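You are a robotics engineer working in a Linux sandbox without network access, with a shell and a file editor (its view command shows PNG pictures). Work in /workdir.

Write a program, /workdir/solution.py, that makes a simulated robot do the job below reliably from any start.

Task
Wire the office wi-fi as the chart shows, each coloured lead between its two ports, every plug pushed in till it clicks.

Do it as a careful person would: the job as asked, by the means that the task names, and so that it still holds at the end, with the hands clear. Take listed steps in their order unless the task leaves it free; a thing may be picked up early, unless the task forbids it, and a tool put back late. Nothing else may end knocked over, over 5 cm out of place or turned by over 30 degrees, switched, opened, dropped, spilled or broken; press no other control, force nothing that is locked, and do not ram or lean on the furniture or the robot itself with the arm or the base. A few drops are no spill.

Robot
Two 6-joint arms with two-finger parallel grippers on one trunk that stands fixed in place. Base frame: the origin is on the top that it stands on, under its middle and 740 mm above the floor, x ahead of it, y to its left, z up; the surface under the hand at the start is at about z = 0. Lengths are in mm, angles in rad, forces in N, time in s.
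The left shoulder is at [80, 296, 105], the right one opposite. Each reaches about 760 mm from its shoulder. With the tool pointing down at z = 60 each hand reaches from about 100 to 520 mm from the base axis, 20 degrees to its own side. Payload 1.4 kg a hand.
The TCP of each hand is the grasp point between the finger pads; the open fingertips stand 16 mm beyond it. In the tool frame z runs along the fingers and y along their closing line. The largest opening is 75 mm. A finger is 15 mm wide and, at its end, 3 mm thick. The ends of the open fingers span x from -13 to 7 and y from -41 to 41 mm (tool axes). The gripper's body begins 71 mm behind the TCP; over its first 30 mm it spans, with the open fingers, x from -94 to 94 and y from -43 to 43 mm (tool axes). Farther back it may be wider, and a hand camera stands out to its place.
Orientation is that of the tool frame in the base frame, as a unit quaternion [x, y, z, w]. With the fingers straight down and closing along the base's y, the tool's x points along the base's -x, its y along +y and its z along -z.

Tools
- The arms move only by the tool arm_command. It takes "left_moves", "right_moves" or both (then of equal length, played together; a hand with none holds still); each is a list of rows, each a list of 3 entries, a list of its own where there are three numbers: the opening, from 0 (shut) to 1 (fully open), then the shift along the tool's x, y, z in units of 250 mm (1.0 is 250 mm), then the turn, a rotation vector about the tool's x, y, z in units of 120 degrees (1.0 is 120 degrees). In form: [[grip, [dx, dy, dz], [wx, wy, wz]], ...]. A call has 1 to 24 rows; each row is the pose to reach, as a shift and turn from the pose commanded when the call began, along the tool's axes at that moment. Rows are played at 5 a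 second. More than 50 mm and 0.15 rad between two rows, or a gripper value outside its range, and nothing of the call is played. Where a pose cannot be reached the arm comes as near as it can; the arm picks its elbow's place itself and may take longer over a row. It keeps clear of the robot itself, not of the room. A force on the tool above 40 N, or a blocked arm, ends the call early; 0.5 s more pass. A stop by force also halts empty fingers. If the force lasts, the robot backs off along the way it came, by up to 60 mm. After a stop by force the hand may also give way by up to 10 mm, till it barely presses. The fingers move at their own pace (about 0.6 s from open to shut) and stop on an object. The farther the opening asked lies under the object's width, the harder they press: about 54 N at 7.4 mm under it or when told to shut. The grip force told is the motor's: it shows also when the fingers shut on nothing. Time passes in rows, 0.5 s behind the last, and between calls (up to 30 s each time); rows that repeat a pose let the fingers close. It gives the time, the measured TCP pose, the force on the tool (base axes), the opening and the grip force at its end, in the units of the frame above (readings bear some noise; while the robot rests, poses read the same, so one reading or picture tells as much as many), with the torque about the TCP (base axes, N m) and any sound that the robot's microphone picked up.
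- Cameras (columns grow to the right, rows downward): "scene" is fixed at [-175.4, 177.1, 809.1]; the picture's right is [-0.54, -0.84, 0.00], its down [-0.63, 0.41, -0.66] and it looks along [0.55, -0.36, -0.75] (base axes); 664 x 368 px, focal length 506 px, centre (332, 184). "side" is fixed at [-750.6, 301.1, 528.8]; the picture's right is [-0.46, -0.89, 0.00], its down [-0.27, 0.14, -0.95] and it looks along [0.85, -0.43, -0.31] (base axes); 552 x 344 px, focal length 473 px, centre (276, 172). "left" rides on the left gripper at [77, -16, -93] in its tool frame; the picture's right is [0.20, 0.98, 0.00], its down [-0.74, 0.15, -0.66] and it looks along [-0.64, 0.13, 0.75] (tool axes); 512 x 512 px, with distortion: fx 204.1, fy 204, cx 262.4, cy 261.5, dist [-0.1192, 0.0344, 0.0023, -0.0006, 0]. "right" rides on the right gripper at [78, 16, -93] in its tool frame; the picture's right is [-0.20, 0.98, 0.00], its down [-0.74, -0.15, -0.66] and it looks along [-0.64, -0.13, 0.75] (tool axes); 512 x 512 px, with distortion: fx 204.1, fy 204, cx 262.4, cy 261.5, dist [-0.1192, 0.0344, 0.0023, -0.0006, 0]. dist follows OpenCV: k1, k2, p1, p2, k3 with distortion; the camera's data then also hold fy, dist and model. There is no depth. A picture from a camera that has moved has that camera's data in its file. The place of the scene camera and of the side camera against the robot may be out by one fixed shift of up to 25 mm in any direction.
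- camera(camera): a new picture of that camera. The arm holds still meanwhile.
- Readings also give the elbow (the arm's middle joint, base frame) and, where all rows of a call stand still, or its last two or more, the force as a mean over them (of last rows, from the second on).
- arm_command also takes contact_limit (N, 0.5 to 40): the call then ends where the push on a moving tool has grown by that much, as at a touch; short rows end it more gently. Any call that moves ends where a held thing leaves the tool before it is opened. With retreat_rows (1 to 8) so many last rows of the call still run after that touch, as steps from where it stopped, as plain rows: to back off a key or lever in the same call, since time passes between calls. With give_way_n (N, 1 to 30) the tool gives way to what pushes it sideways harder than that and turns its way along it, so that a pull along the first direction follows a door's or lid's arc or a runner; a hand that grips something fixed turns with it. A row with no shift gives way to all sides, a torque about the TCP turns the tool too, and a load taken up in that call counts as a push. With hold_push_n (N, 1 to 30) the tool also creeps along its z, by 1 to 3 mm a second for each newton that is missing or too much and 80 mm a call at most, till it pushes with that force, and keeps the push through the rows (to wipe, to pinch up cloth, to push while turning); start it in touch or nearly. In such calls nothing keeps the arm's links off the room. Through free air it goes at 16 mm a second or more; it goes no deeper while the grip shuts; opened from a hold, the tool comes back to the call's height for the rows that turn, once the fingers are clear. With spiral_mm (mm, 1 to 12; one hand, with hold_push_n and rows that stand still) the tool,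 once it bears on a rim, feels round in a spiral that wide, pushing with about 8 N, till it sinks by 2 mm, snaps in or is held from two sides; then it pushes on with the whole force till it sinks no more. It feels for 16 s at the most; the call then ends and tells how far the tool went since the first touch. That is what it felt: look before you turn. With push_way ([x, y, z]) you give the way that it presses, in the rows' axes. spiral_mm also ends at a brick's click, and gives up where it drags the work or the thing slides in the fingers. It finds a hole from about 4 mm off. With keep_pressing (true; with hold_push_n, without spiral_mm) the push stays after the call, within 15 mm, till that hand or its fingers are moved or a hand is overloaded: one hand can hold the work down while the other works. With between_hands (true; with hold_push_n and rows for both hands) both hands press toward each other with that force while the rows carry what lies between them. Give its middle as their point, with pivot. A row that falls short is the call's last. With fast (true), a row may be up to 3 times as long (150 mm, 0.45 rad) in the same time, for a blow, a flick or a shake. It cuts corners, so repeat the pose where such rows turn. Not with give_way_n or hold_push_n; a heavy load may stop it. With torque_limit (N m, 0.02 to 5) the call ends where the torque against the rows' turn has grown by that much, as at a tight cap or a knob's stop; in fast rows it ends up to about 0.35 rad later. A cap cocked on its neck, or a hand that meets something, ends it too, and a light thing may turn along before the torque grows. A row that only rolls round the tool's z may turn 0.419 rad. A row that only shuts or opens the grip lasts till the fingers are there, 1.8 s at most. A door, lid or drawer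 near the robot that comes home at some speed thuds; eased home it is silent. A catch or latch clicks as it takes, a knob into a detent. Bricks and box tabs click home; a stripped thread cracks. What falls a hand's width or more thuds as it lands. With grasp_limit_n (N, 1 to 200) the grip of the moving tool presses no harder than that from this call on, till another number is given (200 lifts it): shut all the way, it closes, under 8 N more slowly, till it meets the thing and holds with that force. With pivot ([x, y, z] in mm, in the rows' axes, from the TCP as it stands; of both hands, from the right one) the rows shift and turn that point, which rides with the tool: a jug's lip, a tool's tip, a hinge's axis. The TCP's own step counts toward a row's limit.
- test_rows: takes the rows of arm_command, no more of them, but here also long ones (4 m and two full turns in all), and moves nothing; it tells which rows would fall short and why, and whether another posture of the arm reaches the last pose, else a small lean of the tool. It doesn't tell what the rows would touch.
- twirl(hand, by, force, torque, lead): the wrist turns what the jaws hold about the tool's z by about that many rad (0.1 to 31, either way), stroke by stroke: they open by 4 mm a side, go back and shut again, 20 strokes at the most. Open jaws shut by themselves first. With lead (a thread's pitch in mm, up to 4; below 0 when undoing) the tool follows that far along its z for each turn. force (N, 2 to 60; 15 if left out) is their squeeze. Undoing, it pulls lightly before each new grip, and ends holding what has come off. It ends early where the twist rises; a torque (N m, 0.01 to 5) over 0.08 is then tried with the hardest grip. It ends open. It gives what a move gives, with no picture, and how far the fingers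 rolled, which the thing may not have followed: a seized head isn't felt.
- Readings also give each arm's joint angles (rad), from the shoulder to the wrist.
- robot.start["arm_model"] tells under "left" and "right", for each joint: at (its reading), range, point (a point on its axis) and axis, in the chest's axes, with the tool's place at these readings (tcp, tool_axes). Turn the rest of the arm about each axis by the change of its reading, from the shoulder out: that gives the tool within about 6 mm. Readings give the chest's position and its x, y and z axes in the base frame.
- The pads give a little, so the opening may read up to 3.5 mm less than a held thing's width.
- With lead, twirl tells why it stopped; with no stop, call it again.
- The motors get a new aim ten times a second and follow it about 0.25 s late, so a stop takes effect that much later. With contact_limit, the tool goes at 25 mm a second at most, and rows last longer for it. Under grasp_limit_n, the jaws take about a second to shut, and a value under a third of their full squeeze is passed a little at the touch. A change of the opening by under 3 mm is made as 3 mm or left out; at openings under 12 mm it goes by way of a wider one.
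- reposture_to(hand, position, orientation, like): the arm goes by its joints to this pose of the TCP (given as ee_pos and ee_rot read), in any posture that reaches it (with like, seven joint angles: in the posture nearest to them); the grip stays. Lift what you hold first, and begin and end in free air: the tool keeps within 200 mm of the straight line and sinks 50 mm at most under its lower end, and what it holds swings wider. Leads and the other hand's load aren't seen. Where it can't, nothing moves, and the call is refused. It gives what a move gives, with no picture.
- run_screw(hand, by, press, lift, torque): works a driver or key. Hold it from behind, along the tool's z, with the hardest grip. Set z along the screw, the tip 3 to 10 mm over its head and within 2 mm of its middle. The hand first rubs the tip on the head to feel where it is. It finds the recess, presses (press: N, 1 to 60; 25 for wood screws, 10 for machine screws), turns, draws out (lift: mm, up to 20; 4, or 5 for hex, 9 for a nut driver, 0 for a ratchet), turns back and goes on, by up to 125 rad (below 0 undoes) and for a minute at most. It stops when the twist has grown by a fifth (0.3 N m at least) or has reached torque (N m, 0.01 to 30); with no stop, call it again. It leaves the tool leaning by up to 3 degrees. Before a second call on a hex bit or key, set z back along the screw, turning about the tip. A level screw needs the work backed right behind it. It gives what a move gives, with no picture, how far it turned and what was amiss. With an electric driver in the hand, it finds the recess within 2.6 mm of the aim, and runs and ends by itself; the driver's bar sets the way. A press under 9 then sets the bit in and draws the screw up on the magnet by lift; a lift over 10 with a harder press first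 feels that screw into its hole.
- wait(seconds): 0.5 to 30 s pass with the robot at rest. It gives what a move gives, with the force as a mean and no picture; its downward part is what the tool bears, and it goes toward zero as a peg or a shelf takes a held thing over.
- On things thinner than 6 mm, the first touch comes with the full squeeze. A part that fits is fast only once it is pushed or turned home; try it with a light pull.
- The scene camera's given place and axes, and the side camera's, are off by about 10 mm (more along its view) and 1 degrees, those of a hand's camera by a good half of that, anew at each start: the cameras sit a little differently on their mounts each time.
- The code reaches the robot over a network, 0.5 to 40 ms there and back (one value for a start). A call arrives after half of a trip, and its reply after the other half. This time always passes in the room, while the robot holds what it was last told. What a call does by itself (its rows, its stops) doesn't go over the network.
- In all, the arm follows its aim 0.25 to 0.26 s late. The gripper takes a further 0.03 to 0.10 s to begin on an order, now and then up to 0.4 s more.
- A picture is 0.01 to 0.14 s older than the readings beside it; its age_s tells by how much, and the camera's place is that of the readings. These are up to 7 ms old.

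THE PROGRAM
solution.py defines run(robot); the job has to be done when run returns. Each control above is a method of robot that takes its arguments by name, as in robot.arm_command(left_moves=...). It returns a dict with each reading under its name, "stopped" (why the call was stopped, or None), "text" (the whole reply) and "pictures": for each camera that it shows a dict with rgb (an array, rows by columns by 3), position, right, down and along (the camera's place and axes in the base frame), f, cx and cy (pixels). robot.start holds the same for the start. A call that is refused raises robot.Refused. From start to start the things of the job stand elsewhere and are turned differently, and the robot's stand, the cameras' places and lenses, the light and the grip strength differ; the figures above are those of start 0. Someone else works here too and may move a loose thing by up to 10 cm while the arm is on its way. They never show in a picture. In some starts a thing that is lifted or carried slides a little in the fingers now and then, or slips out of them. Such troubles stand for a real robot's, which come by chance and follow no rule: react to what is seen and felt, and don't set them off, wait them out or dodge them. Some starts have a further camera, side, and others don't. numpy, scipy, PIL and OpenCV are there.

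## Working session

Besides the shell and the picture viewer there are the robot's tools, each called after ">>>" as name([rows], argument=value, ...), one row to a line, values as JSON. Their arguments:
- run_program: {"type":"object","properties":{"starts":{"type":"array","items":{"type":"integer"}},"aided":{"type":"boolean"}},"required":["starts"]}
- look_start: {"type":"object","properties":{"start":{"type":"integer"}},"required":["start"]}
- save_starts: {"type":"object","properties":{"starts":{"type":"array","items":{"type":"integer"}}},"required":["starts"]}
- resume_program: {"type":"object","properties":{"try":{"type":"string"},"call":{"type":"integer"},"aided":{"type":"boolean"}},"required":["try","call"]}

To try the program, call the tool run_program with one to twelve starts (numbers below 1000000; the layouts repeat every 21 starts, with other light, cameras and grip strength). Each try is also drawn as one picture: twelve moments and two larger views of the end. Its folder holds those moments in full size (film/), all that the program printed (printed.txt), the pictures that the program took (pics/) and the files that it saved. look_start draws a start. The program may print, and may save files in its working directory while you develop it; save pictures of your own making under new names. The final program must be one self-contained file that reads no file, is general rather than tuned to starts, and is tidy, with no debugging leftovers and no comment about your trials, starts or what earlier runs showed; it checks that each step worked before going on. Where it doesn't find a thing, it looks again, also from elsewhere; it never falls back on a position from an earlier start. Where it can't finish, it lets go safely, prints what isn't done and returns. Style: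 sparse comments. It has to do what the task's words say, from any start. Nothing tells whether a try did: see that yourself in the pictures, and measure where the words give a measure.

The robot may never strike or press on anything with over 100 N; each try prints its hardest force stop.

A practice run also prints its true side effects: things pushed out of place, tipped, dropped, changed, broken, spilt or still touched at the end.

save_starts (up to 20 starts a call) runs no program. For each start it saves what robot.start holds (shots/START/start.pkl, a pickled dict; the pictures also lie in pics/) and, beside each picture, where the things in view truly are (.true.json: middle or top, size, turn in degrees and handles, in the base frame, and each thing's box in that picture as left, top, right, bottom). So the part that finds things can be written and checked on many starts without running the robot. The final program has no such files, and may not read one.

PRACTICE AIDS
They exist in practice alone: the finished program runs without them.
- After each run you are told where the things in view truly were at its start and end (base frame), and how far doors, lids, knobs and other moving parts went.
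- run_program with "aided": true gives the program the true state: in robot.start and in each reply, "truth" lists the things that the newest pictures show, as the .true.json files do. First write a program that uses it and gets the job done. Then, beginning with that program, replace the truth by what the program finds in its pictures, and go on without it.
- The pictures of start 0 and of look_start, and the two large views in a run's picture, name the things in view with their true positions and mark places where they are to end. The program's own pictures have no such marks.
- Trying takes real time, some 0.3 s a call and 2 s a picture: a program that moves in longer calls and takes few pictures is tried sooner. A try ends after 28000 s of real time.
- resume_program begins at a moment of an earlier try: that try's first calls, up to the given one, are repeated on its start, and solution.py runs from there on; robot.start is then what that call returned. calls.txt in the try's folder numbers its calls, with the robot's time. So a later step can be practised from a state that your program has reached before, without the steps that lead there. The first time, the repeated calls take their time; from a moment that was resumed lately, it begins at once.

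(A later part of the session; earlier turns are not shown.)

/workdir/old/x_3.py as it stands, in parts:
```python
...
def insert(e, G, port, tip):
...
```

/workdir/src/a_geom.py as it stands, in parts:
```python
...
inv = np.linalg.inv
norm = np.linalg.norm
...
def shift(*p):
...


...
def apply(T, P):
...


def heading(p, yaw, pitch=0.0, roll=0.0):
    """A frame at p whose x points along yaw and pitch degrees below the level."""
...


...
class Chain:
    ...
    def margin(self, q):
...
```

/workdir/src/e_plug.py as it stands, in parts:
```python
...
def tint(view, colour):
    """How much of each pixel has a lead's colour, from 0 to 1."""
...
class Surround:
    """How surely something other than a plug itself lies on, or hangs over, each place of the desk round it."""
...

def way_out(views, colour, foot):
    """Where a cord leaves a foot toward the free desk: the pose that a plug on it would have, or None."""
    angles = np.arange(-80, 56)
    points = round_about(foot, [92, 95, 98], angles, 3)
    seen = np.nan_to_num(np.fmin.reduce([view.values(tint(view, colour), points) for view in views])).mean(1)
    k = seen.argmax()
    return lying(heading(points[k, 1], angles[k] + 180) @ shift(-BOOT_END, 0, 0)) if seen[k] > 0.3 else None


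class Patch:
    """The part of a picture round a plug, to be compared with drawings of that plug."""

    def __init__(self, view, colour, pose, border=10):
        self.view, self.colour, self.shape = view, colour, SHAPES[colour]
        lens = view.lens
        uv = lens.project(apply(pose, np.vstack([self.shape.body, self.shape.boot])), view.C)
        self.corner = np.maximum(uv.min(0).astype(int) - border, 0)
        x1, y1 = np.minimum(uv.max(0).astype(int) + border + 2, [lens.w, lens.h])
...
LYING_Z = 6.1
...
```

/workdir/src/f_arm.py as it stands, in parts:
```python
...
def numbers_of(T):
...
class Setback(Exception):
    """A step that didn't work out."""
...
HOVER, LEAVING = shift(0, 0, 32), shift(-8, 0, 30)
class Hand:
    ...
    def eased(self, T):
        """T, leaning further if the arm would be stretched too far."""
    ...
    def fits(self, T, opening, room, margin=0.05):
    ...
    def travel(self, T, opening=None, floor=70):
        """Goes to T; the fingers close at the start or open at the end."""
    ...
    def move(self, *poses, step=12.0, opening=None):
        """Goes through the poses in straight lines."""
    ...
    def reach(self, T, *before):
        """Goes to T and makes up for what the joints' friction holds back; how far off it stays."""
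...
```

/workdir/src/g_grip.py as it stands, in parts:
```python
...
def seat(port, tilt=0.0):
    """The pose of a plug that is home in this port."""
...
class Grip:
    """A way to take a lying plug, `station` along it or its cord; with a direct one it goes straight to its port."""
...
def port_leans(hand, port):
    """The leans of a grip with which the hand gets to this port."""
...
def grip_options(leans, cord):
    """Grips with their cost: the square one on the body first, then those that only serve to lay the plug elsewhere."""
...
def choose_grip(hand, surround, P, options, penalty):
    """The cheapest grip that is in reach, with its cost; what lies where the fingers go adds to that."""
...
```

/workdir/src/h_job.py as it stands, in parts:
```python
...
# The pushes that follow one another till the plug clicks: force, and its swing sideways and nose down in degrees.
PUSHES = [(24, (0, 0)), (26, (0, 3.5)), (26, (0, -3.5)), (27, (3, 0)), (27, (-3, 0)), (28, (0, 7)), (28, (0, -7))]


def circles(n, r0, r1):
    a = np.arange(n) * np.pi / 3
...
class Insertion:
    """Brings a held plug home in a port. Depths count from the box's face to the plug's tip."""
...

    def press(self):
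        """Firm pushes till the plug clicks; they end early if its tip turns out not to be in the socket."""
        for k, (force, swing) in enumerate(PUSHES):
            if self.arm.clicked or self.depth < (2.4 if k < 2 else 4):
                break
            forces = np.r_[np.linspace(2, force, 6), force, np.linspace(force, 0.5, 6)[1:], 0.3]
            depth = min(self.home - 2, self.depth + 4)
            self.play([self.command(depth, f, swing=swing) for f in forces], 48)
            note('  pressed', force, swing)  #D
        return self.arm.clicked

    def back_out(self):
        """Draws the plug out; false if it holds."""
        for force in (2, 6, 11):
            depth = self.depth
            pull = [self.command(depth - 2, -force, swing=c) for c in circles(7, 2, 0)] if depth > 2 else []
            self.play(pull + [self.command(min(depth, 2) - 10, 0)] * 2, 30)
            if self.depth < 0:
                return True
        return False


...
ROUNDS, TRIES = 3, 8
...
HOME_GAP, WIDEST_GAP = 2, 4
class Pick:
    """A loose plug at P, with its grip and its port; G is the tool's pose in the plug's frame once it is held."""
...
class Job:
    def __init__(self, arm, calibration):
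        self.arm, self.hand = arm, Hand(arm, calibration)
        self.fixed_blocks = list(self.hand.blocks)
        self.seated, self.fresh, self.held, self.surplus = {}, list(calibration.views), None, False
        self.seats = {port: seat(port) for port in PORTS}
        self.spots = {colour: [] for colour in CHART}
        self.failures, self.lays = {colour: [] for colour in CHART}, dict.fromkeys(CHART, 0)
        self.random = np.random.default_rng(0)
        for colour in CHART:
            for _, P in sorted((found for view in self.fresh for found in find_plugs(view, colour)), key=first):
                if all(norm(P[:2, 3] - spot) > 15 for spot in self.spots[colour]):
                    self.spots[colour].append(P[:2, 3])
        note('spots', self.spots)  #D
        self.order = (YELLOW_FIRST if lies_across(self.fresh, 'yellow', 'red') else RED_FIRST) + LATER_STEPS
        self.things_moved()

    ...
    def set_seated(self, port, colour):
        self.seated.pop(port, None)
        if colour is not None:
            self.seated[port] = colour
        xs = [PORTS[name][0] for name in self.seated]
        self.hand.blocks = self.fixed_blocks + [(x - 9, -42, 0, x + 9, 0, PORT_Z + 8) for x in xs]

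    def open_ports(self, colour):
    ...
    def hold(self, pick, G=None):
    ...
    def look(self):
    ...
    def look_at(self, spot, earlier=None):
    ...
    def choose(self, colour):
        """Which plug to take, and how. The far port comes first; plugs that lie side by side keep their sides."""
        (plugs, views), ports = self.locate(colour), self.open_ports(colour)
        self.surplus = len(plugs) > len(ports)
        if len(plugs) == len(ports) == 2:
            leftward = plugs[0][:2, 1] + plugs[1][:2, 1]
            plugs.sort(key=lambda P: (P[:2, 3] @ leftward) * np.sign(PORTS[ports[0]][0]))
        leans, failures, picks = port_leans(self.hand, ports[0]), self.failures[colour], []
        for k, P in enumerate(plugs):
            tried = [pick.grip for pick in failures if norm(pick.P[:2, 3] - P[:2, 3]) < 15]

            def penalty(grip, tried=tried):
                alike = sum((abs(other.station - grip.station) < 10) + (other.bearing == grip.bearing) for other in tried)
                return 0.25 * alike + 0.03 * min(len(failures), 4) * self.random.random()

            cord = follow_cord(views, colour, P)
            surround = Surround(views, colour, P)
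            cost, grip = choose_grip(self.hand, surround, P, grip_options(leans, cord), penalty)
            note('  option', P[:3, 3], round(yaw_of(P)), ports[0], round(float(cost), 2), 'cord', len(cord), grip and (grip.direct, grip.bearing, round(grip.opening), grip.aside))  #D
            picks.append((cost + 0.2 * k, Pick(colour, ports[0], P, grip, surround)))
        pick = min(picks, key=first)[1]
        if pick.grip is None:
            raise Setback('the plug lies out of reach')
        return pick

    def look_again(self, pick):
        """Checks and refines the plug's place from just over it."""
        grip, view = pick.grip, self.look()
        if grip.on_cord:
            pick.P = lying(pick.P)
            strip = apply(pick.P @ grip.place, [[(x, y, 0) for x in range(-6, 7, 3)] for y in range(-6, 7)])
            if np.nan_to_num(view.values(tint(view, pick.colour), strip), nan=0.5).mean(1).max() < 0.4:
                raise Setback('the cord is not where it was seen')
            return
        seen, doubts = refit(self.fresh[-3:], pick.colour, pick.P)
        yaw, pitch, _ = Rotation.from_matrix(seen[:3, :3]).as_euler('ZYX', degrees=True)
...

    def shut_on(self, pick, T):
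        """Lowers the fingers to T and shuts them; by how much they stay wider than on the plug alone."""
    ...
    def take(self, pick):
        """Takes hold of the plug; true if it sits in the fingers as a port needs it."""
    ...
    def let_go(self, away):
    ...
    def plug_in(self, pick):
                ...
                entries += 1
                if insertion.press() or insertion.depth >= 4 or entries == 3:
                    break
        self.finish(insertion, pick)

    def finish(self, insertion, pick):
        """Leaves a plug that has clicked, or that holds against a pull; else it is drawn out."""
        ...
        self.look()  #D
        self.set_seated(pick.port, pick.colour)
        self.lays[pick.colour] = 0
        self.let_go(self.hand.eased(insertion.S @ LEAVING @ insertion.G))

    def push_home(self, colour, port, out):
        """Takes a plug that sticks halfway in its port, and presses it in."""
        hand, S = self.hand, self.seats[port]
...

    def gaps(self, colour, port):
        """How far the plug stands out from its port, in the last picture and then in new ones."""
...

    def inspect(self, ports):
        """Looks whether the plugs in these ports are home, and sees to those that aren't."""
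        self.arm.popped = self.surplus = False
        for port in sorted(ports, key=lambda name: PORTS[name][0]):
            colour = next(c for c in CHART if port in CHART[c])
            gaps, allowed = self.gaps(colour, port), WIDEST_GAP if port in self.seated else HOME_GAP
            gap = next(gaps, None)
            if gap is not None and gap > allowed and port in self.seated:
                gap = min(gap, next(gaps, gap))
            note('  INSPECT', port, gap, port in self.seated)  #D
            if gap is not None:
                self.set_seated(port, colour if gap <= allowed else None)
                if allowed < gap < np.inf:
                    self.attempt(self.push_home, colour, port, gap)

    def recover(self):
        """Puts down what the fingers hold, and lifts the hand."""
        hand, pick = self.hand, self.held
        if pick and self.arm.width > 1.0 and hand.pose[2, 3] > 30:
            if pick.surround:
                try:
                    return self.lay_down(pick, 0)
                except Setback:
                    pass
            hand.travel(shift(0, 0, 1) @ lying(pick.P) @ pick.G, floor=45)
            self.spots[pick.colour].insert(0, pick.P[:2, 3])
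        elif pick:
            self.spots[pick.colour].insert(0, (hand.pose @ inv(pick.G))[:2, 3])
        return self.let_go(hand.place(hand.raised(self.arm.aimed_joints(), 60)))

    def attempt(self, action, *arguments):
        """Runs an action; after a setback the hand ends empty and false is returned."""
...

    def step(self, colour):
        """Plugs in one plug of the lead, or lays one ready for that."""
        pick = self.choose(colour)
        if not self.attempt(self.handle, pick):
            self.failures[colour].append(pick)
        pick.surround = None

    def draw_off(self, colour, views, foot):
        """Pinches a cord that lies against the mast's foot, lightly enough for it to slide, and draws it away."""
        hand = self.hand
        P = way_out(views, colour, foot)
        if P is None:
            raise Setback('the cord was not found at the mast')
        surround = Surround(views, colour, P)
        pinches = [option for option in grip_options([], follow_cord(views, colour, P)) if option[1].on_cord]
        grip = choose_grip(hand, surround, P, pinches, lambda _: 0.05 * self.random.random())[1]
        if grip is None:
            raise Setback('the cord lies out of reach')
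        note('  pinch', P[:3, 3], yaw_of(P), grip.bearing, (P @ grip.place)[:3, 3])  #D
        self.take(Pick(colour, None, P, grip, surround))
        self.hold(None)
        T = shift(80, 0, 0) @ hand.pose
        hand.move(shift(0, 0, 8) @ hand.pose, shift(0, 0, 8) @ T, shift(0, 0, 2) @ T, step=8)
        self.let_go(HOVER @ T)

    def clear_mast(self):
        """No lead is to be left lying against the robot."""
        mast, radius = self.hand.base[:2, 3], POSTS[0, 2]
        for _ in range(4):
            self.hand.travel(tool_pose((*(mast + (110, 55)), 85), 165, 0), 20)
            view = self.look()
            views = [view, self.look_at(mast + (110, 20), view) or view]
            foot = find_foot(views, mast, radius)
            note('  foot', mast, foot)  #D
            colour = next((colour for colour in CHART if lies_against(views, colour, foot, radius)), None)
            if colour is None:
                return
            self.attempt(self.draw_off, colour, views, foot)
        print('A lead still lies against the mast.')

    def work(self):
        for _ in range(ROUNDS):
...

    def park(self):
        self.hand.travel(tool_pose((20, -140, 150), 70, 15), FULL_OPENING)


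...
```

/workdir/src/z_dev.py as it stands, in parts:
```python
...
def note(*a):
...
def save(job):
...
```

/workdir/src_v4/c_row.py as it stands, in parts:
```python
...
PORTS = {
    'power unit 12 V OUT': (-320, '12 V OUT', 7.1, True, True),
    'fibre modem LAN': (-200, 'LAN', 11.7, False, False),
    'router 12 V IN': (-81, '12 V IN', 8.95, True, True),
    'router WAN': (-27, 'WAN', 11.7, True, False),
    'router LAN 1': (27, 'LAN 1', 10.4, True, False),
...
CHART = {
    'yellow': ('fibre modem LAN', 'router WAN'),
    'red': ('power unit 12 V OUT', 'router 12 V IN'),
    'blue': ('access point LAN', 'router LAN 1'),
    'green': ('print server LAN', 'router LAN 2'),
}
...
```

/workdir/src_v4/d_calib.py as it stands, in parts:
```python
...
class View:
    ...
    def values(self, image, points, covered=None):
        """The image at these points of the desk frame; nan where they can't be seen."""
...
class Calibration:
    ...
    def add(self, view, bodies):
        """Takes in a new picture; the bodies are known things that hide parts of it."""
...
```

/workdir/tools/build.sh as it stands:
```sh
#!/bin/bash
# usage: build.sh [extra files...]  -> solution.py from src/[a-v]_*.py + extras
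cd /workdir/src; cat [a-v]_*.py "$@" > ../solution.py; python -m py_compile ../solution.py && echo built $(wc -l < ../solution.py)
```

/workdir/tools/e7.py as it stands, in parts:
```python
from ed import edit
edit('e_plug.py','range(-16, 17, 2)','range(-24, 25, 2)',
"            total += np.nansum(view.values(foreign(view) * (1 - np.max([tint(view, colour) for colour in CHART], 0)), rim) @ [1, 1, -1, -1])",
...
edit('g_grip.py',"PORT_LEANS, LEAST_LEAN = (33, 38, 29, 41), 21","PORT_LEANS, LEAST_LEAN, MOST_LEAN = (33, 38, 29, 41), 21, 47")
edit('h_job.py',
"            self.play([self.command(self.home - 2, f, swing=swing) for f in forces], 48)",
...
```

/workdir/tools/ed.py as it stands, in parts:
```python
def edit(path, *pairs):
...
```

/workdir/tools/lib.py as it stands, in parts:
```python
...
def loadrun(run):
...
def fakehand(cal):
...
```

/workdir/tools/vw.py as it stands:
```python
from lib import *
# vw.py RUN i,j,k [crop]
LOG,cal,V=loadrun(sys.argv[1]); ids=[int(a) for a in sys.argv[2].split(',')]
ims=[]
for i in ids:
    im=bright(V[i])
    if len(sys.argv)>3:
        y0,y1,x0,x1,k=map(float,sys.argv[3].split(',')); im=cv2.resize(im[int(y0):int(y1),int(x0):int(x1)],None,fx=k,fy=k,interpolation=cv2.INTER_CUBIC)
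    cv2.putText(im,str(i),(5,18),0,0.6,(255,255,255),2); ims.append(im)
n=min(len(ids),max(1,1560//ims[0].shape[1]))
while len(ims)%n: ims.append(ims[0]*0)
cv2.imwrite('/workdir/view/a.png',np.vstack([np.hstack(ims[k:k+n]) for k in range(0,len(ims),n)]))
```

```bash
cd /workdir; grep -h "SEATED" runs/01[4-9]*/notes.txt | awk '{print $NF}' | sort | uniq -c; grep -l "SEATED.*False" runs/01[4-9]*/notes.txt; grep -n -B26 "SEATED green print" runs/018_start61/notes.txt | head -40 | cut -c1-170; grep -n "INSPECT print" runs/018_start61/notes.txt
```

```text
      1 False
    416 True
runs/018_start61/notes.txt
210-[114]       tip [-1.18  4.92  0.11] ang [-0.14  0.83  0.82] trim [1.31 0.16 3.16]
211-[114]   pressed 24 (0, 0)
212-[115]         arm 13 t 193.6 w 12.8
213-[115]       tip [-0.99  5.34  0.42] ang [0.02 4.71 0.64] trim [1.31 0.16 3.16]
214-[115]   pressed 26 (0, 3.5)
215-[116]         arm 14 t 197.0 w 12.8
216-[116]       tip [-1.5   6.91  0.39] ang [ 0.2  -2.12  0.4 ] trim [1.31 0.16 3.16]
217-[116]   pressed 26 (0, -3.5)
218-[117]         arm 13 t 200.1 w 12.8
219-[117]       tip [-0.9   7.69  0.64] ang [2.77 0.67 0.69] trim [1.31 0.16 3.16]
220-[117]   pressed 27 (3, 0)
221-[118]         arm 13 t 203.3 w 12.8
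222-[118]       tip [-1.05  9.21  0.56] ang [-2.12 -0.09  0.96] trim [1.31 0.16 3.16]
223-[118]   pressed 27 (-3, 0)
224-[119]         arm 23 t 208.4 w 12.8
225-[119]       tip [-0.08  9.77  0.62] ang [0.73 6.83 0.64] trim [1.31 0.16 3.16]
226-[119]   pressed 28 (0, 7)
227-[120]         arm 14 t 211.8 w 12.8
228-[120]       tip [-0.5   7.8   0.56] ang [-0.31 -5.5   0.29] trim [1.31 0.16 3.16]
229-[120]   pressed 28 (0, -7)
230-[121]         arm 10 t 214.3 w 12.8
231-[121]       tip [3.34 1.57 0.45] ang [ 0.56 -0.98 -0.82] trim [1.31 0.16 3.16]
232-[122]         arm 2 t 215.3 w 12.8
233-[122]       tip [ 3.22  1.4  -0.12] ang [ 0.51 -0.83 -0.84] trim [1.31 0.16 3.16]
234-[123]         arm 2 t 216.2 w 12.8
235-[123]       tip [ 3.22  1.4  -0.12] ang [ 0.51 -0.83 -0.84] trim [1.31 0.16 3.16]
236:[123]   SEATED green print server LAN False
--
423-[217]   INSPECT router LAN 2 -1 True
424-[217]   travel [259.92 -39.82  95.    49.36  32.    -0.  ]
425-[218]         arm 10 t 354.2 w 60.0
426-[219]     view 62 marks 2 tool [255.85 -38.78  97.79  50.11  32.33   0.24] res [-0.31  0.47  0.57]
427-[219]   standing out blue 1 0.02
428-[219]   INSPECT access point LAN 1 True
429-[219]   travel [363.21 -68.06  75.    54.56  32.     0.  ]
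430-[220]         arm 3 t 356.3 w 60.0
431-[221]     view 63 marks 1 tool [364.78 -69.75  76.39  54.39  32.3   -0.26] res [-0.07 -0.23  0.24]
432-[221]   standing out green 6 0.05
433-[221]   travel [318.31 -60.43  75.     9.56  32.     0.  ]
434-[222]         arm 16 t 361.1 w 60.0
437:[223]   INSPECT print server LAN 6 True
```

```bash
cd /workdir; cp -r src src_v5; cd tools; cat > e8.py <<'E'
from ed import edit
edit('e_plug.py',
("def way_out(","class Patch:"),
'''def lying_cord(views, colour, P):
    """Places to pinch a lead anywhere that it lies on the desk, in the frame of P and by their distance behind it."""
    x, y = np.meshgrid(*(P[:2, 3, None] + np.arange(-200, 200)))
    seen = np.nan_to_num(np.min([view.values(tint(view, colour), np.dstack([x, y, 3 + 0 * x])) for view in views], 0))
    u, v = np.meshgrid(np.arange(-12, 13), np.arange(-12, 13))
    yaws, ridges = np.arange(0, 180, 10), []
    for a in np.radians(yaws):
        near, across = np.abs(u * np.cos(a) + v * np.sin(a)) < 10, np.abs(v * np.cos(a) - u * np.sin(a))
        on, beside = near & (across < 1.2), near & (np.abs(across - 7) < 1.5)
        ridges.append(cv2.filter2D(seen.astype(np.float32), -1, on / on.sum() - beside / beside.sum()))
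    score, places = np.max(ridges, 0), {}
    while score.max() > 0.5:
        k = np.unravel_index(score.argmax(), score.shape)
        place = inv(P) @ heading((x[k], y[k], 3), yaws[np.argmax([ridge[k] for ridge in ridges])])
        places[-norm(place[:2, 3])] = place
        score[np.hypot(x - x[k], y - y[k]) < 14] = 0
    return places


''')
edit('h_job.py',
"for c in circles(7, 2, 0)] if depth > 2 else []","for c in circles(7, 2, 0)] if max(depth, force) > 2 else []",
"        self.seats = {port: seat(port) for port in PORTS}\n","        self.seats, self.doubted = {port: seat(port) for port in PORTS}, set()\n",
('''        pick = min(picks, key=first)[1]
''','''    def look_again('''),'''        return min(picks, key=first)[1]

''',
'''        self.set_seated(pick.port, pick.colour)
        self.lays''','''        self.set_seated(pick.port, pick.colour)
        if not self.arm.clicked:
            self.doubted.add(pick.port)
        self.lays''',
'"""Takes a plug that sticks halfway in its port, and presses it in."""','"""Takes a plug that sits in its port but may not be latched, and presses it in."""',
("    def inspect(self, ports):","    def recover("),'''    def inspect(self, ports):
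        """Looks whether the plugs in these ports are home and presses the doubtful ones; the leads with a plug out."""
        leads = set()
        for port in sorted(ports, key=lambda name: PORTS[name][0]):
            colour = next(c for c in CHART if port in CHART[c])
            gaps, allowed = self.gaps(colour, port), WIDEST_GAP if port in self.seated else HOME_GAP
            gap = next(gaps, None)
            if gap is not None and gap > allowed and port in self.seated:
                gap = min(gap, next(gaps, gap))
            note('  INSPECT', port, gap, port in self.seated)  #D
            if gap is None:
                continue
            unsure = port in self.doubted or port not in self.seated
            self.set_seated(port, colour if gap <= allowed else None)
            if gap > allowed:
                leads.add(colour)
            if gap < np.inf and (unsure or gap > allowed):
                self.attempt(self.push_home, colour, port, max(gap, 0))
        self.doubted -= set(ports)
        return leads

    def make_sure(self):
        """A tug can unlatch a plug and leave it in its port, so after a pop the lead's plugs are pressed again."""
        if self.arm.popped or self.surplus:
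            tugged = self.inspect(list(self.seated)) or CHART
            self.doubted |= {port for port, colour in self.seated.items() if self.arm.popped and colour in tugged}
        self.inspect(list(self.doubted))
        self.arm.popped = self.surplus = False

''',
("    def step(self, colour):","    def clear_mast("),'''    def step(self, colour):
        """Plugs in one plug of the lead, or lays one ready for that."""
        pick = self.choose(colour)
        if pick.grip is None:
            self.attempt(self.draw_off, colour, pick.P[:2, 3])
        elif not self.attempt(self.handle, pick):
            self.failures[colour].append(pick)
        pick.surround = None

    def draw_off(self, colour, spot):
        """Pinches a lead where it lies free, lightly enough for it to slide, and draws it away from a spot."""
        hand, P = self.hand, heading((*spot, LYING_Z), 0)
        inward = np.array([np.clip(spot[0], -150, 200), -150]) - spot
        there = spot + inward * min(1, 100 / (norm(inward) + 1))
        views = [self.look_at(there)]
        views.append(views[0] and self.look_at(there, views[0]))
        if not all(views):
            raise Setback('the cord cannot be seen')
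        surround = Surround(views, colour, P)
        pinches = [option for option in grip_options([], lying_cord(views, colour, P)) if option[1].on_cord]
        grip = choose_grip(hand, surround, P, pinches, lambda _: 0.1 * self.random.random())[1]
        if grip is None:
            raise Setback('the cord lies out of reach')
        note('  pinch', spot, grip.bearing, (P @ grip.place)[:3, 3])  #D
        self.take(Pick(colour, None, P, grip, surround))
        self.hold(None)
        self.spots[colour].insert(0, spot + grip.place[:2, 3])
        away = np.degrees(np.arctan2(grip.place[1, 3], grip.place[0, 3]))
        ends = [shift(*apply(heading((0, 0, 0), away + turn), (length, 0, 8))) @ hand.pose for length in (80, 50) for turn in (0, -30, 30)]
        T = next((T for T in ends if hand.fits(T, 15, 12) and hand.fits(HOVER @ T, 15, 12)), shift(0, 0, 30) @ hand.pose)
        hand.move(shift(0, 0, 8) @ hand.pose, T, shift(0, 0, -6) @ T, step=8)
        self.let_go(HOVER @ T)

''',
"self.attempt(self.draw_off, colour, views, foot)","self.attempt(self.draw_off, colour, foot)",
("    def work(self):","    def park("),'''    def wire(self, colour, left):
        """Plugs the lead in till only so many of its plugs are loose."""
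        for _ in range(TRIES):
            if len(self.open_ports(colour)) <= left:
                return
            note('STEP', colour)  #D
            found = self.attempt(self.step, colour)
            self.make_sure()
            if not found and self.inspect(self.open_ports(colour)) and len(self.open_ports(colour)) > left:
                if not self.attempt(self.draw_off, colour, np.array([PORTS[self.open_ports(colour)[0]][0], 0.0])):
                    return

    def work(self):
        for _ in range(ROUNDS):
            for colour, left in self.order:
                self.wire(colour, left)
            if not self.open_ports('red'):
                self.attempt(self.clear_mast)
            self.inspect(PORTS)
            self.make_sure()
            if len(self.seated) == len(PORTS):
                return

''')
E
python3 e8.py; cat > ../src/x_resume.py <<'E'
def guarded(job):
    try:
        for port in PORTS:
            colour = next(c for c in CHART if port in CHART[c])
            if port not in MISSING:
                job.seats[port] = seat(port, 45 if port == 'power unit 12 V OUT' else 0)
                job.set_seated(port, colour)
        job.arm.popped = POPPED
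        job.make_sure()
        job.work()
        job.attempt(job.park)
    except Exception:
        import traceback
        note('CRASH', traceback.format_exc())
        raise
    finally:
        save(job)
E
echo "MISSING, POPPED = ['router WAN'], False" > ../src/x_set.py; ./build.sh z_dev.py x_resume.py x_set.py
```

```text
built 2077
```

>>> resume_program(try="019_start75", call=338)

```text
start 75: the program crashed; ended at 489 s after 0 calls; force stops 0; side effects: none; picture: runs/020_start75/film.png
truly, at the start (base frame, mm): red lead middle [160.0, -14.0, 3.0]; red plug middle [197.0, -147.0, 6.0], turned -157.0 degrees; red plug middle [232.0, -132.0, 6.0], turned -157.0 degrees; yellow lead middle [270.0, -20.0, 3.0]; yellow plug middle [312.0, -119.0, 6.0], turned -168.0 degrees; yellow plug middle [349.0, -111.0, 6.0], turned -168.0 degrees; blue lead middle [462.0, -289.0, 3.0]; blue plug middle [403.0, -186.0, 6.0], turned 20.0 degrees; blue plug middle [438.0, -173.0, 6.0], turned 19.0 degrees; green lead middle [439.0, -379.0, 3.0]; green plug middle [312.0, -325.0, 6.0], turned 60.0 degrees; green plug middle [331.0, -292.0, 6.0], turned 57.0 degrees; wiring chart middle [575.0, 50.0, 163.0], turned -45.0 degrees
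truly, at the end (base frame, mm): red lead middle [161.0, -47.0, 32.0]; red plug middle [335.0, -52.0, 38.0], turned -119.0 degrees; red plug middle [167.0, 117.0, 38.0], turned -45.0 degrees; yellow lead middle [199.0, -55.0, 20.0]; yellow plug middle [252.0, 33.0, 38.0], turned -46.0 degrees; yellow plug middle [283.0, 5.0, 13.0], turned -116.0 degrees; blue lead middle [408.0, -255.0, 21.0]; blue plug middle [536.0, -249.0, 38.0], turned -45.0 degrees; blue plug middle [413.0, -127.0, 38.0], turned -45.0 degrees; green lead middle [454.0, -339.0, 19.0]; green plug middle [452.0, -165.0, 38.0], turned -45.0 degrees; green plug middle [627.0, -341.0, 38.0], turned -45.0 degrees; wiring chart middle [575.0, 50.0, 163.0], turned -45.0 degrees
Traceback (most recent call last):
  File "solution.py", line 2006, in run
    arm = Arm(robot)
  File "solution.py", line 1020, in __init__
    self.robot, self.chain, self.lens = robot, Chain(robot.start), Lens(robot.start['pictures']['right'])
                                                                        ~~~~~~~~~~~~~~~~~~~~~~~^^^^^^^^^
KeyError: 'right'
```

>>> resume_program(try="019_start75", call=337)

```text
start 75: the program ran to its end; ended at 666 s after 131 calls; force stops 0; side effects: none; picture: runs/021_start75/film.png
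truly, at the start (base frame, mm): red lead middle [160.0, -14.0, 3.0]; red plug middle [197.0, -147.0, 6.0], turned -157.0 degrees; red plug middle [232.0, -132.0, 6.0], turned -157.0 degrees; yellow lead middle [270.0, -20.0, 3.0]; yellow plug middle [312.0, -119.0, 6.0], turned -168.0 degrees; yellow plug middle [349.0, -111.0, 6.0], turned -168.0 degrees; blue lead middle [462.0, -289.0, 3.0]; blue plug middle [403.0, -186.0, 6.0], turned 20.0 degrees; blue plug middle [438.0, -173.0, 6.0], turned 19.0 degrees; green lead middle [439.0, -379.0, 3.0]; green plug middle [312.0, -325.0, 6.0], turned 60.0 degrees; green plug middle [331.0, -292.0, 6.0], turned 57.0 degrees; wiring chart middle [575.0, 50.0, 163.0], turned -45.0 degrees
truly, at the end (base frame, mm): red lead middle [167.0, -55.0, 27.0]; red plug middle [335.0, -53.0, 38.0], turned -24.0 degrees; red plug middle [167.0, 117.0, 38.0], turned -44.0 degrees; yellow lead middle [249.0, -92.0, 24.0]; yellow plug middle [251.0, 33.0, 38.0], turned -47.0 degrees; yellow plug middle [375.0, -89.0, 38.0], turned -46.0 degrees; blue lead middle [408.0, -255.0, 21.0]; blue plug middle [535.0, -249.0, 38.0], turned -45.0 degrees; blue plug middle [413.0, -127.0, 38.0], turned -45.0 degrees; green lead middle [454.0, -339.0, 19.0]; green plug middle [452.0, -165.0, 38.0], turned -45.0 degrees; green plug middle [627.0, -341.0, 38.0], turned -45.0 degrees; wiring chart middle [575.0, 50.0, 163.0], turned -45.0 degrees
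Setback: the plug is not where it was seen.
All four leads are plugged in.
```

```bash
cd /workdir/tools; python3 sm.py '021*'; grep -n -E "STEP|SETBACK|SEATED|gripped|pinch|captured|pressed|INSPECT|heard|found|option|spot" ../runs/021_start75/notes.txt | cut -c1-170 | head -50;  grep -n -A12 "pinch" ../runs/021_start75/notes.txt | cut -c1-150 | head -30
```

```text
021_start75 666s | Y0 w3 | Y11 !plug is not where it was see! | Y15 lay | Y19 lay | Y23 lay | Y27 OK
8:[12] spots {'yellow': [array([-166.51,   -1.88]), array([-203.31,   49.18]), array([-208.37,  -38.38])], 'red': [array([-350.44,   43.07]), array([-100.88,   22.65]), a
10:[12] STEP yellow
14:[14]   found yellow near [-184.91   23.65] [array([-160.06,  -10.1 ,    8.17,   14.02])]
20:[16]   option [-158.92  -10.99   10.4 ] 18 router WAN inf cord 0 None
27:[20]   pinch [-158.92  -10.99] (np.float64(-90.44335243676011), 20, 0, 0) [-186.92  -96.99    3.  ]
34:[25]   gripped [-25.4  -90.51  12.09 120.    20.46   0.  ] asked [-24.83 -91.49  11.69 120.    20.     0.  ] width 2.7
41:[31] STEP yellow
46:[33]   found yellow near [-186.92  -96.99] [array([-172.56,  -47.11,    7.95,  -40.2 ])]
55:[37]   option [-176.7   -53.81   11.76] -8 router WAN 0.4 cord 0 (False, (0, 0, 0, 0), 28, 0)
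60:[39] SETBACK the plug is not where it was seen
64:[42] STEP yellow
68:[44]   found yellow near [-176.7   -53.81] [array([-172.73,  -48.91,    3.62,  -20.64])]
74:[46]   option [-177.3   -53.09   14.86] -6 router WAN 0.56 cord 0 (False, (19, 0, 0, 0), 28, 0)
83:[52]   gripped [18.79  0.   10.2  -0.    0.06  0.  ] asked [18.3  0.  12.3 -0.   0.   0. ] width 12.5
85:[53]   spot [ -27.07 -101.66] yaw -8 swing -84 rests -8 cost 0.43
92:[58] STEP yellow
96:[60]   found yellow near [ -27.07 -101.66] [array([ -38.85, -100.04,    9.06,  -35.78])]
101:[62]   option [ -38.64 -100.2     7.57] -34 router WAN 0.42 cord 7 (False, (0, 0, 0, 0), 28, 0)
109:[67]   gripped [-0.25  0.   12.84  0.   -0.06 -0.  ] asked [-0.7  0.  12.3 -0.   0.   0. ] width 12.9
111:[68]   spot [   6.42 -115.56] yaw 29 swing -78 rests -10 cost 0.46
119:[74] STEP yellow
123:[76]   found yellow near [   6.42 -115.56] [array([-28.87, -96.93,   8.14, -19.94])]
128:[78]   option [-29.22 -97.9    8.71] -18 router WAN 0.41 cord 0 (False, (0, 0, 0, 0), 28, 0)
136:[83]   gripped [-0.31  0.   10.98  0.    0.06 -0.  ] asked [-0.7  0.  12.3 -0.   0.   0. ] width 12.9
138:[84]   spot [  15.93 -158.26] yaw 1 swing -82 rests -19 cost 0.79
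147:[91] STEP yellow
151:[93]   found yellow near [  15.93 -158.26] [array([   0.36, -151.91,    7.46,  -37.16])]
156:[95]   option [   0.91 -152.16    6.26] -37 router WAN 0.15 cord 7 (True, (-2, 29, 8, 0), 32, 0)
164:[100]   gripped [-11.12  -0.    12.11   0.    28.95  -0.  ] asked [-10.58  -1.21  12.7    8.    29.     0.  ] width 12.9
175:[106]   captured yellow router WAN try 0
176:[107]         arm 23 t 641.7 w 12.9 heard: snap stopped in row 13 (right hand): the arm was blocked; the commanded pose is now the measured one
179:[108]   pressed 24 (0, 0)
180:[108]   SEATED yellow router WAN True
203:[118]   INSPECT power unit 12 V OUT 0 True
208:[120]   INSPECT fibre modem LAN 1 True
213:[122]   INSPECT router 12 V IN 1 True
215:[122]   INSPECT router WAN -1 True
217:[122]   INSPECT router LAN 1 -1 True
219:[122]   INSPECT router LAN 2 0 True
224:[124]   INSPECT access point LAN 1 True
229:[126]   INSPECT print server LAN 0 True
27:[20]   pinch [-158.92  -10.99] (np.float64(-90.44335243676011), 20, 0, 0) [-186.92  -96.99    3.  ]
28-[20]   travel [-183.75 -102.47   49.79  120.     20.      0.  ]
29-[21]         arm 4 t 520.5 w 21.8
30-[22]     view 9 marks 3 tool [-181.71 -100.7    50.7   119.17   19.7    -0.21] res [ 0.24 -0.07 -0.13]
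31-[23]         arm 5 t 522.1 w 21.8
32-[24]         arm 1 t 522.9 w 21.8
33-[25]         arm 2 t 524.0 w 2.7
34-[25]   gripped [-25.4  -90.51  12.09 120.    20.46   0.  ] asked [-24.83 -91.49  11.69 120.    20.     0.  ] width 2.7
35-[26]     view 10 marks 3 tool [-183.51 -101.16   18.27  119.68   20.33   -0.25] res [0.29 0.03 0.02]
36-[27]         arm 2 t 525.1 w 5.1
37-[28]         arm 14 t 528.5 w 4.7
38-[29]         arm 2 t 529.4 w 16.0
39-[30]         arm 4 t 530.8 w 16.0
```

```bash
cd /workdir/tools; echo "MISSING, POPPED = [], True" > ../src/x_set.py; ./build.sh z_dev.py x_resume.py x_set.py
```

```text
built 2077
```

>>> resume_program(try="019_start69", call=354)

```text
start 69: the program ran to its end; ended at 1160 s after 371 calls; force stops 1, the hardest at 40 N; side effects: none; picture: runs/022_start69/film.png
truly, at the start (base frame, mm): red lead middle [189.0, -141.0, 3.0]; red plug middle [211.0, -277.0, 6.0], turned -162.0 degrees; red plug middle [247.0, -265.0, 6.0], turned -160.0 degrees; yellow lead middle [232.0, -120.0, 5.0]; yellow plug middle [297.0, -220.0, 6.0], turned -139.0 degrees; yellow plug middle [318.0, -201.0, 6.0], turned -142.0 degrees; blue lead middle [455.0, -346.0, 4.0]; blue plug middle [379.0, -254.0, 6.0], turned 32.0 degrees; blue plug middle [411.0, -235.0, 6.0], turned 29.0 degrees; green lead middle [496.0, -414.0, 3.0]; green plug middle [361.0, -378.0, 6.0], turned 66.0 degrees; green plug middle [377.0, -346.0, 7.0], turned 69.0 degrees; wiring chart middle [541.0, 17.0, 163.0], turned -45.0 degrees
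truly, at the end (base frame, mm): red lead middle [142.0, -83.0, 21.0]; red plug middle [300.0, -88.0, 39.0], turned -45.0 degrees; red plug middle [131.0, 82.0, 38.0], turned -44.0 degrees; yellow lead middle [201.0, -140.0, 20.0]; yellow plug middle [340.0, -124.0, 38.0], turned -45.0 degrees; yellow plug middle [218.0, -2.0, 38.0], turned -45.0 degrees; blue lead middle [374.0, -309.0, 20.0]; blue plug middle [378.0, -162.0, 38.0], turned -45.0 degrees; blue plug middle [500.0, -285.0, 38.0], turned -45.0 degrees; green lead middle [465.0, -302.0, 22.0]; green plug middle [416.0, -201.0, 38.0], turned -45.0 degrees; green plug middle [591.0, -376.0, 37.0], turned -46.0 degrees; wiring chart middle [541.0, 17.0, 163.0], turned -45.0 degrees
Setback: the arm was stopped.
Setback: the plug did not go home.
Setback: the plug did not go home.
Setback in putting down: a pose is out of reach.
Setback: the plug did not go home.
Setback: the plug did not go home.
Setback: the plug did not go home.
Setback: the plug did not go home.
Setback: the plug slipped out.
All four leads are plugged in.
```

```bash
cd /workdir/tools; python3 sm.py '022*'; grep -n -E "STEP|SETBACK|SEATED|pinch|captured|pressed|INSPECT|heard|stopped" ../runs/022_start69/notes.txt | cut -c1-130 | sed 's/stopped in row.*/STOP/' | awk '/pressed/{n++; next} {if(n) print "   pressed x" n; n=0; print}' | head -70
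```

```text
022_start69 1160s FORCE !arm was stopped! p p p p p p POP !plug did not go home! p p p p p p POP !plug did not go home! !in recovery a pose is out of! p p p p p p POP !plug did not go home! p p p p p p POP !plug did not go home! p p p p p p POP !plug did not go home! p p p p p p POP !plug did not go home! !plug slipped out! [fibre modem LAN inf True] [router 12 V IN inf True] [router WAN inf True] [router LAN 1 inf True] [router LAN 2 inf True] [access point LAN inf True] [print server LAN 3 True] | Y32 OFF OK | Y39 t1 OK | R45 OK | B53 t1 OK | B60 OK | G66 OK
14:[14]   INSPECT power unit 12 V OUT 0 True
19:[16]   INSPECT fibre modem LAN -1 True
24:[18]   INSPECT router 12 V IN 2 True
26:[18]   INSPECT router WAN 2 True
31:[20]   INSPECT router LAN 1 0 True
33:[20]   INSPECT router LAN 2 -1 True
38:[22]   INSPECT access point LAN 0 True
43:[24]   INSPECT print server LAN 0 True
48:[26]   INSPECT power unit 12 V OUT 1 True
51:[28]         arm 4 t 609.4 w 23.8 STOP
53:[29] SETBACK the arm was stopped
62:[34]   INSPECT fibre modem LAN 0 True
69:[40]         arm 18 t 622.6 w 12.7 STOP
   pressed x1
73:[42]         arm 23 t 626.3 w 12.7 STOP
   pressed x1
77:[44]         arm 24 t 630.3 w 12.7 STOP
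   pressed x1
81:[46]         arm 23 t 634.1 w 12.7 STOP
   pressed x1
85:[48]         arm 23 t 637.8 w 12.7 STOP
   pressed x1
89:[50]         arm 23 t 641.4 w 12.7 STOP
   pressed x1
93:[52]         arm 24 t 645.6 w 12.7 STOP
   pressed x1
99:[55]         arm 11 t 651.6 w 12.7 heard: pop
101:[55] SETBACK the plug did not go home
111:[61]   INSPECT router 12 V IN -1 True
117:[66]         arm 18 t 666.4 w 10.8 STOP
   pressed x1
121:[68]         arm 23 t 670.1 w 10.8 STOP
   pressed x1
125:[70]         arm 24 t 674.0 w 10.8 STOP
   pressed x1
129:[72]         arm 23 t 677.6 w 10.8 STOP
   pressed x1
133:[74]         arm 23 t 681.2 w 10.8 STOP
   pressed x1
137:[76]         arm 23 t 684.6 w 10.8 STOP
   pressed x1
141:[78]         arm 24 t 688.7 w 10.8 STOP
   pressed x1
147:[81]         arm 11 t 694.7 w 10.8 heard: pop
149:[81] SETBACK the plug did not go home
150:[81] SETBACK in recovery a pose is out of reach
153:[82]   INSPECT router WAN 1 True
160:[88]         arm 18 t 703.3 w 12.9 STOP
   pressed x1
164:[90]         arm 23 t 707.1 w 12.9 STOP
   pressed x1
168:[92]         arm 24 t 711.1 w 12.9 STOP
   pressed x1
172:[94]         arm 23 t 714.7 w 12.9 STOP
   pressed x1
176:[96]         arm 23 t 718.3 w 12.9 STOP
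   pressed x1
180:[98]         arm 23 t 721.8 w 12.9 STOP
   pressed x1
184:[100]         arm 24 t 725.9 w 12.9 STOP
   pressed x1
190:[103]         arm 11 t 731.9 w 12.9 heard: pop
192:[103] SETBACK the plug did not go home
202:[109]   INSPECT router LAN 1 0 True
   pressed x1
212:[116]         arm 23 t 750.5 w 12.9 STOP
   pressed x2
219:[119]         arm 23 t 758.8 w 12.9 STOP
   pressed x1
223:[121]         arm 23 t 762.6 w 12.9 STOP
```

```bash
cd /workdir/tools; sed -n '46,56p;143,153p;204,211p' ../runs/022_start69/notes.txt | cut -c1-220; grep -n -B14 -A3 "slipped out" ../runs/022_start69/notes.txt | cut -c1-200; python3 - <<'E'
from lib import *
LOG,cal,V=loadrun('022_start69')
h=fakehand(cal)
for i in (26,27):
    r=LOG[i][2]; q=np.array(r['right_joint angles'])[cal.chain.used]; print(numbers_of(h.place(q)), r['right_force'], r['stopped'])
E
```

```text
[26]     view 11 marks 4 tool [-229.48   12.31  121.55   90.29   10.15    0.58] res [-0.01  0.22 -0.06]
[26]   standing out red 1 0.03
[26]   INSPECT power unit 12 V OUT 1 True
[26]   travel [-289.99  -33.63   68.01   90.     33.     45.  ]
[27]         arm 13 t 607.8 w 23.8
[28]         arm 4 t 609.4 w 23.8 stopped in row 4 (right hand): the force on the tool passed its limit at 40 N (the readings are from after the stop); the commanded pose is now the me
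[29]         rep 0 t 610.1 w 23.8
[29] SETBACK the arm was stopped
[30]         arm 2 t 611.0 w 23.8
[31]         arm 1 t 611.7 w 23.8
[32]         rep 0 t 612.5 w 23.8
[79]       tip [-0.81  8.78 -0.67] ang [ 0.13 -7.21  0.03] trim [0. 0. 0.]
[79]   pressed 28 (0, -7)
[80]         arm 10 t 692.0 w 10.8
[80]       tip [ 1.1   7.27 -0.99] ang [ 0.05 -2.53 -0.47] trim [0. 0. 0.]
[81]         arm 11 t 694.7 w 10.8 heard: pop
[81]       tip [ -1.28 -10.35  -1.04] ang [-0.18  0.49  0.03] trim [0. 0. 0.]
[81] SETBACK the plug did not go home
[81] SETBACK in recovery a pose is out of reach
[82]         arm 2 t 695.8 w 18.8
[82]   standing out yellow 1 0.04
[82]   INSPECT router WAN 1 True
[110]         arm 3 t 739.8 w 23.9
[111]         arm 4 t 741.1 w 23.9
[112]         arm 1 t 741.8 w 23.9
[113]         arm 1 t 742.5 w 23.9
[114]         arm 2 t 743.7 w 13.1
[115]         arm 16 t 747.4 w 12.9
[115]       tip [ 0.94 16.38 -2.69] ang [ 0.18 -0.76 -0.32] trim [0. 0. 0.]
[115]   pressed 24 (0, 0)
330-[173]         arm 2 t 876.0 w 23.8
331-[174]         arm 4 t 877.3 w 23.8
332-[175]         rep 0 t 878.0 w 23.8
333-[175]   travel [332.55 -54.32  75.    80.55  32.     0.  ]
334-[176]         arm 7 t 880.6 w 59.9
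335-[177]     view 17 marks 2 tool [332.38 -53.02  78.58  80.92  32.25  -0.07] res [ 0.21 -0.04 -0.18]
336-[177]   standing out green 1 0.01
337-[177]   INSPECT print server LAN 1 True
338-[177]   travel [330.   -34.77  79.99  90.    38.     0.  ]
339-[178]         arm 2 t 881.8 w 23.8
340-[179]         arm 4 t 883.1 w 23.8
341-[180]         arm 2 t 884.2 w 0.0
342-[181]         arm 13 t 887.4 w 0.0
343-[181]       tip [ 0.67 17.97 10.59] ang [ 0.86 -2.19 -1.02] trim [0. 0. 0.]
344:[181] SETBACK the plug slipped out
345-[182]         arm 2 t 888.5 w 11.0
346-[183]         arm 1 t 889.2 w 11.0
347-[184]         rep 0 t 889.9 w 11.0
[-290.54  -33.75   67.2    90.47   33.83   44.76] [-0.7, -0.3, 1.1] None
[-308.49  -26.46   48.26   90.7    33.98   45.12] [0.2, 0.3, -0.8] stopped in row 4 (right hand): the force on the tool passed its limit at 40 N (the readings are from after the stop); the commanded pose is now the measured one
```

```bash
cd /workdir/tools; python3 - <<'E'
from lib import *
LOG,cal,V=loadrun('022_start69')
h=fakehand(cal)
for i in list(range(25,30))+list(range(175,182)):
    n,kw,r=LOG[i]; q=np.array(r['right_joint angles'])[cal.chain.used] if 'right_joint angles' in r else None
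    if q is None: continue
    print(i+1,n,numbers_of(h.place(q)), r.get('right_force'), q, round(cal.chain.margin(q),3), (np.array(kw['right_moves'][-1][1])*250) if 'right_moves' in kw else '')
print(LOG[27][2]['text'][-700:])
E
ls ../runs/022_start69/film; python3 vw.py 022_start69 11,12,17
```

```text
27 arm_command [-290.54  -33.75   67.2    90.47   33.83   44.76] [-0.7, -0.3, 1.1] [ 1.02 -0.1   2.49 -0.06  1.06  0.77] 0.108 [56.46 57.84 50.63]
28 arm_command [-308.49  -26.46   48.26   90.7    33.98   45.12] [0.2, 0.3, -0.8] [ 1.07 -0.    2.5  -0.19  1.1   0.81] 0.101 [ 7.5  -1.89 29.96]
29 reposture_to [-308.39  -26.76   47.98   90.58   33.82   45.09] [-0.4, 0.1, 0.9] [ 1.07 -0.    2.5  -0.19  1.1   0.81] 0.101 
30 arm_command [-308.49  -26.46   48.26   90.7    33.98   45.12] [0.7, 0.1, 0.1] [ 1.07 -0.    2.5  -0.19  1.1   0.81] 0.101 [0. 0. 0.]
176 arm_command [333.01 -54.47  78.52  80.75  32.77   0.  ] [1.4, -0.9, 1.7] [-0.31  0.85  0.84  1.13  1.08 -0.77] 0.084 [ -62.25 -131.41    1.86]
178 arm_command [332.01 -35.03  82.93  89.64  38.66  -0.17] [1.4, -0.7, 0.8] [-0.31  0.9   0.75  1.17  0.94 -0.9 ] 0.062 [-18.63   7.31   5.  ]
179 arm_command [333.72 -28.16  59.62  89.7   39.16  -0.71] [0.7, -0.9, 2.3] [-0.3   0.9   0.86  1.05  0.94 -0.89] 0.09 [13.34 -3.   28.23]
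180 arm_command [332.7  -28.73  59.17  89.77  39.37  -0.37] [-1.2, -0.7, 2.8] [-0.3   0.9   0.87  1.05  0.93 -0.9 ] 0.092 [ 0. -0.  0.]
181 arm_command [331.67 -22.65  59.91  90.71  40.58  -1.3 ] [-1.4, 1.7, 0.0] [-0.3   0.88  0.9   1.01  0.92 -0.9 ] 0.099 [-1.82  1.7  -0.22]
182 arm_command [331.85 -22.5   60.25  90.63  40.58  -1.22] [-0.8, 0.7, 1.6] [-0.3   0.88  0.89  1.01  0.92 -0.9 ] 0.098 [ 0.  0. -0.]
18, 1.529, 0.183]
left_elbow: [35.0, 304.1, 365.0]
right_ee_pos: [134.6, 55.6, 47.7]
right_ee_rot: [-0.209, 0.868, 0.446, 0.058]
right_force: [0.2, 0.3, -0.8]
right_torque: [-0.01, 0.02, 0.03]
right_width: 23.8
right_finger_force: 0.0
right_joint angles: [1.073, -0.003, 0.0, 2.499, -0.192, 1.098, 0.813]
right_elbow: [69.1, -283.1, 368.9]
right joints allow a turn about the tool's z of: [1.222, -2.967]
chest position: [0.1, 0.0, 104.8]
chest axes: [[1.0, 0.0, 0.0], [0.0, 1.0, 0.0], [0.0, 0.0, 1.0]]
stops so far: 4, the hardest at 40 N
stopped in row 4 (right hand): the force on the tool passed its limit at 40 N (the readings are from after the stop); the commanded pose is now the measured one
00_0s.png
01_41s.png
02_88s.png
03_125s.png
04_178s.png
05_259s.png
06_412s.png
07_567s.png
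08_747s.png
09_875s.png
10_1024s.png
11_1160s.png
```

View /workdir/view/a.png

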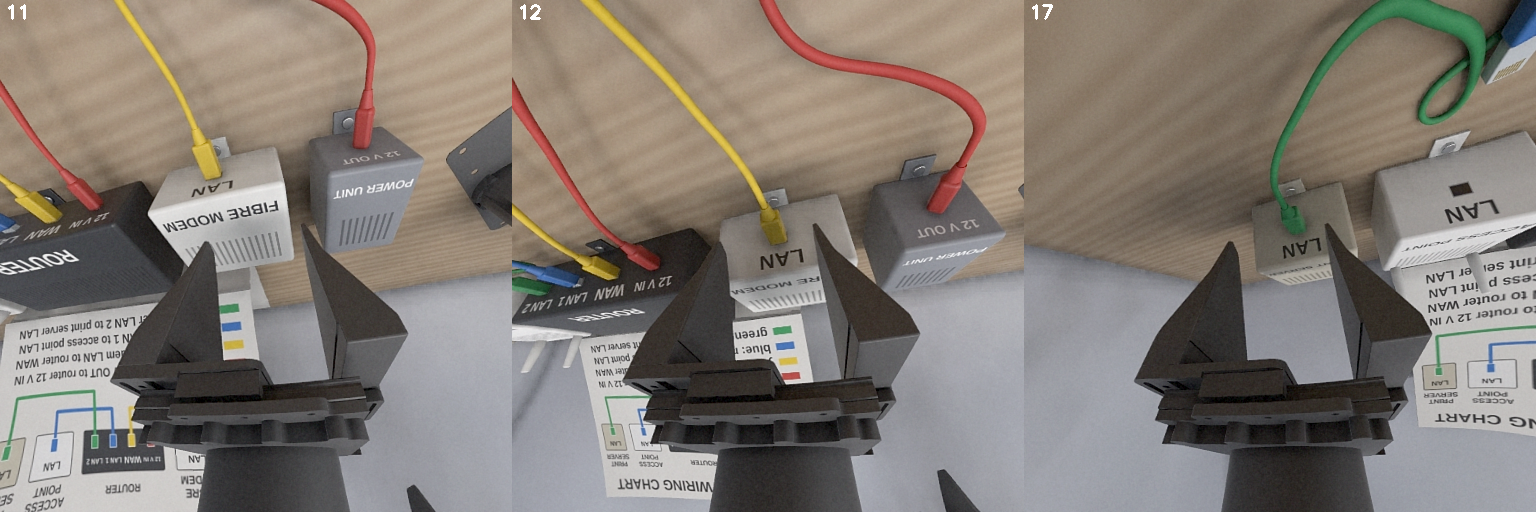

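```bash
cd /workdir/tools; cat > e9.py <<'E'
from ed import edit
edit('h_job.py',
'''PUSHES = [(24, (0, 0)), (26, (0, 3.5)), (26, (0, -3.5)), (27, (3, 0)), (27, (-3, 0)), (28, (0, 7)), (28, (0, -7))]
''','''PUSHES = [(24, (0, 0)), (26, (0, 3.5)), (26, (0, -3.5)), (27, (3, 0)), (27, (-3, 0)), (28, (0, 7)), (28, (0, -7))]
# A latched plug holds against the light pulls, but not against the last of the firm ones.
LIGHT_PULLS, FIRM_PULLS = (2, 5), (2, 6, 11)
''',
"    def press(self):","    def press(self, pushes):",
"enumerate(PUSHES)","enumerate(pushes)",
"    def back_out(self):","    def back_out(self, pulls):",
"for force in (2, 6, 11):","for force in pulls:",
"if insertion.press() or","if insertion.press(PUSHES) or",
("        self.finish(insertion, pick)\n","    def gaps("),'''        if not self.arm.clicked:
            if insertion.back_out(FIRM_PULLS):
                raise Setback('the plug did not go home')
            self.doubted.add(pick.port)
        self.leave(insertion, pick)

    def leave(self, insertion, pick):
        note('  SEATED', pick.colour, pick.port, self.arm.clicked)  #D
        self.look()  #D
        self.set_seated(pick.port, pick.colour)
        self.lays[pick.colour] = 0
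        self.let_go(self.hand.eased(insertion.S @ LEAVING @ insertion.G))

    def push_home(self, colour, port, out):
        """Presses a plug that sits in its port; if it neither clicks nor holds against a pull, it is plugged in anew."""
        hand, S = self.hand, self.seats[port]
        grip, P = Grip(lean=port_leans(hand, port)[0], opening=32), heading((S[0, 3], -70, LYING_Z), 90)
        hand.travel(hand.eased(S @ shift(-out, 0, 0) @ LEAVING @ grip.pose), grip.opening)
        self.look()
        pick = Pick(colour, port, P, grip, Surround(self.fresh[-2:], colour, P))
        self.shut_on(pick, S @ shift(-out, 0, 0) @ grip.pose, None)
        self.hold(pick, grip.pose)
        self.set_seated(port, None)
        insertion = Insertion(hand, colour, S, grip.pose)
        if insertion.press(PUSHES if out > HOME_GAP else PUSHES[:2]) or not insertion.back_out(LIGHT_PULLS):
            self.leave(insertion, pick)
        else:
            self.plug_in(pick)

'''.replace("        self.shut_on(pick, S @ shift(-out, 0, 0) @ grip.pose, None)\n","""        if hand.reach(S @ shift(-out, 0, 0) @ grip.pose) > 7:
            raise Setback('the fingers met something on their way down')
        hand.grip(0)
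"""),
'''        self.seated.pop(port, None)
        if colour is not None:
            self.seated[port] = colour
''','''        if colour is None:
            self.seated.pop(port, None)
            self.doubted.discard(port)
        else:
            self.seated[port] = colour
''',
'''            unsure = port in self.doubted or port not in self.seated
''','''            if port not in self.seated:
                self.doubted.add(port)
''',
"if gap < np.inf and (unsure or gap > allowed):","if gap < np.inf and (gap > allowed or port in self.doubted):",
"        self.doubted -= set(ports)\n","",
"            if len(self.seated) == len(PORTS):\n","            if len(self.seated) == len(PORTS) and not self.doubted:\n")
E
python3 e9.py; ./build.sh z_dev.py x_resume.py x_set.py
```

```text
built 2085
```

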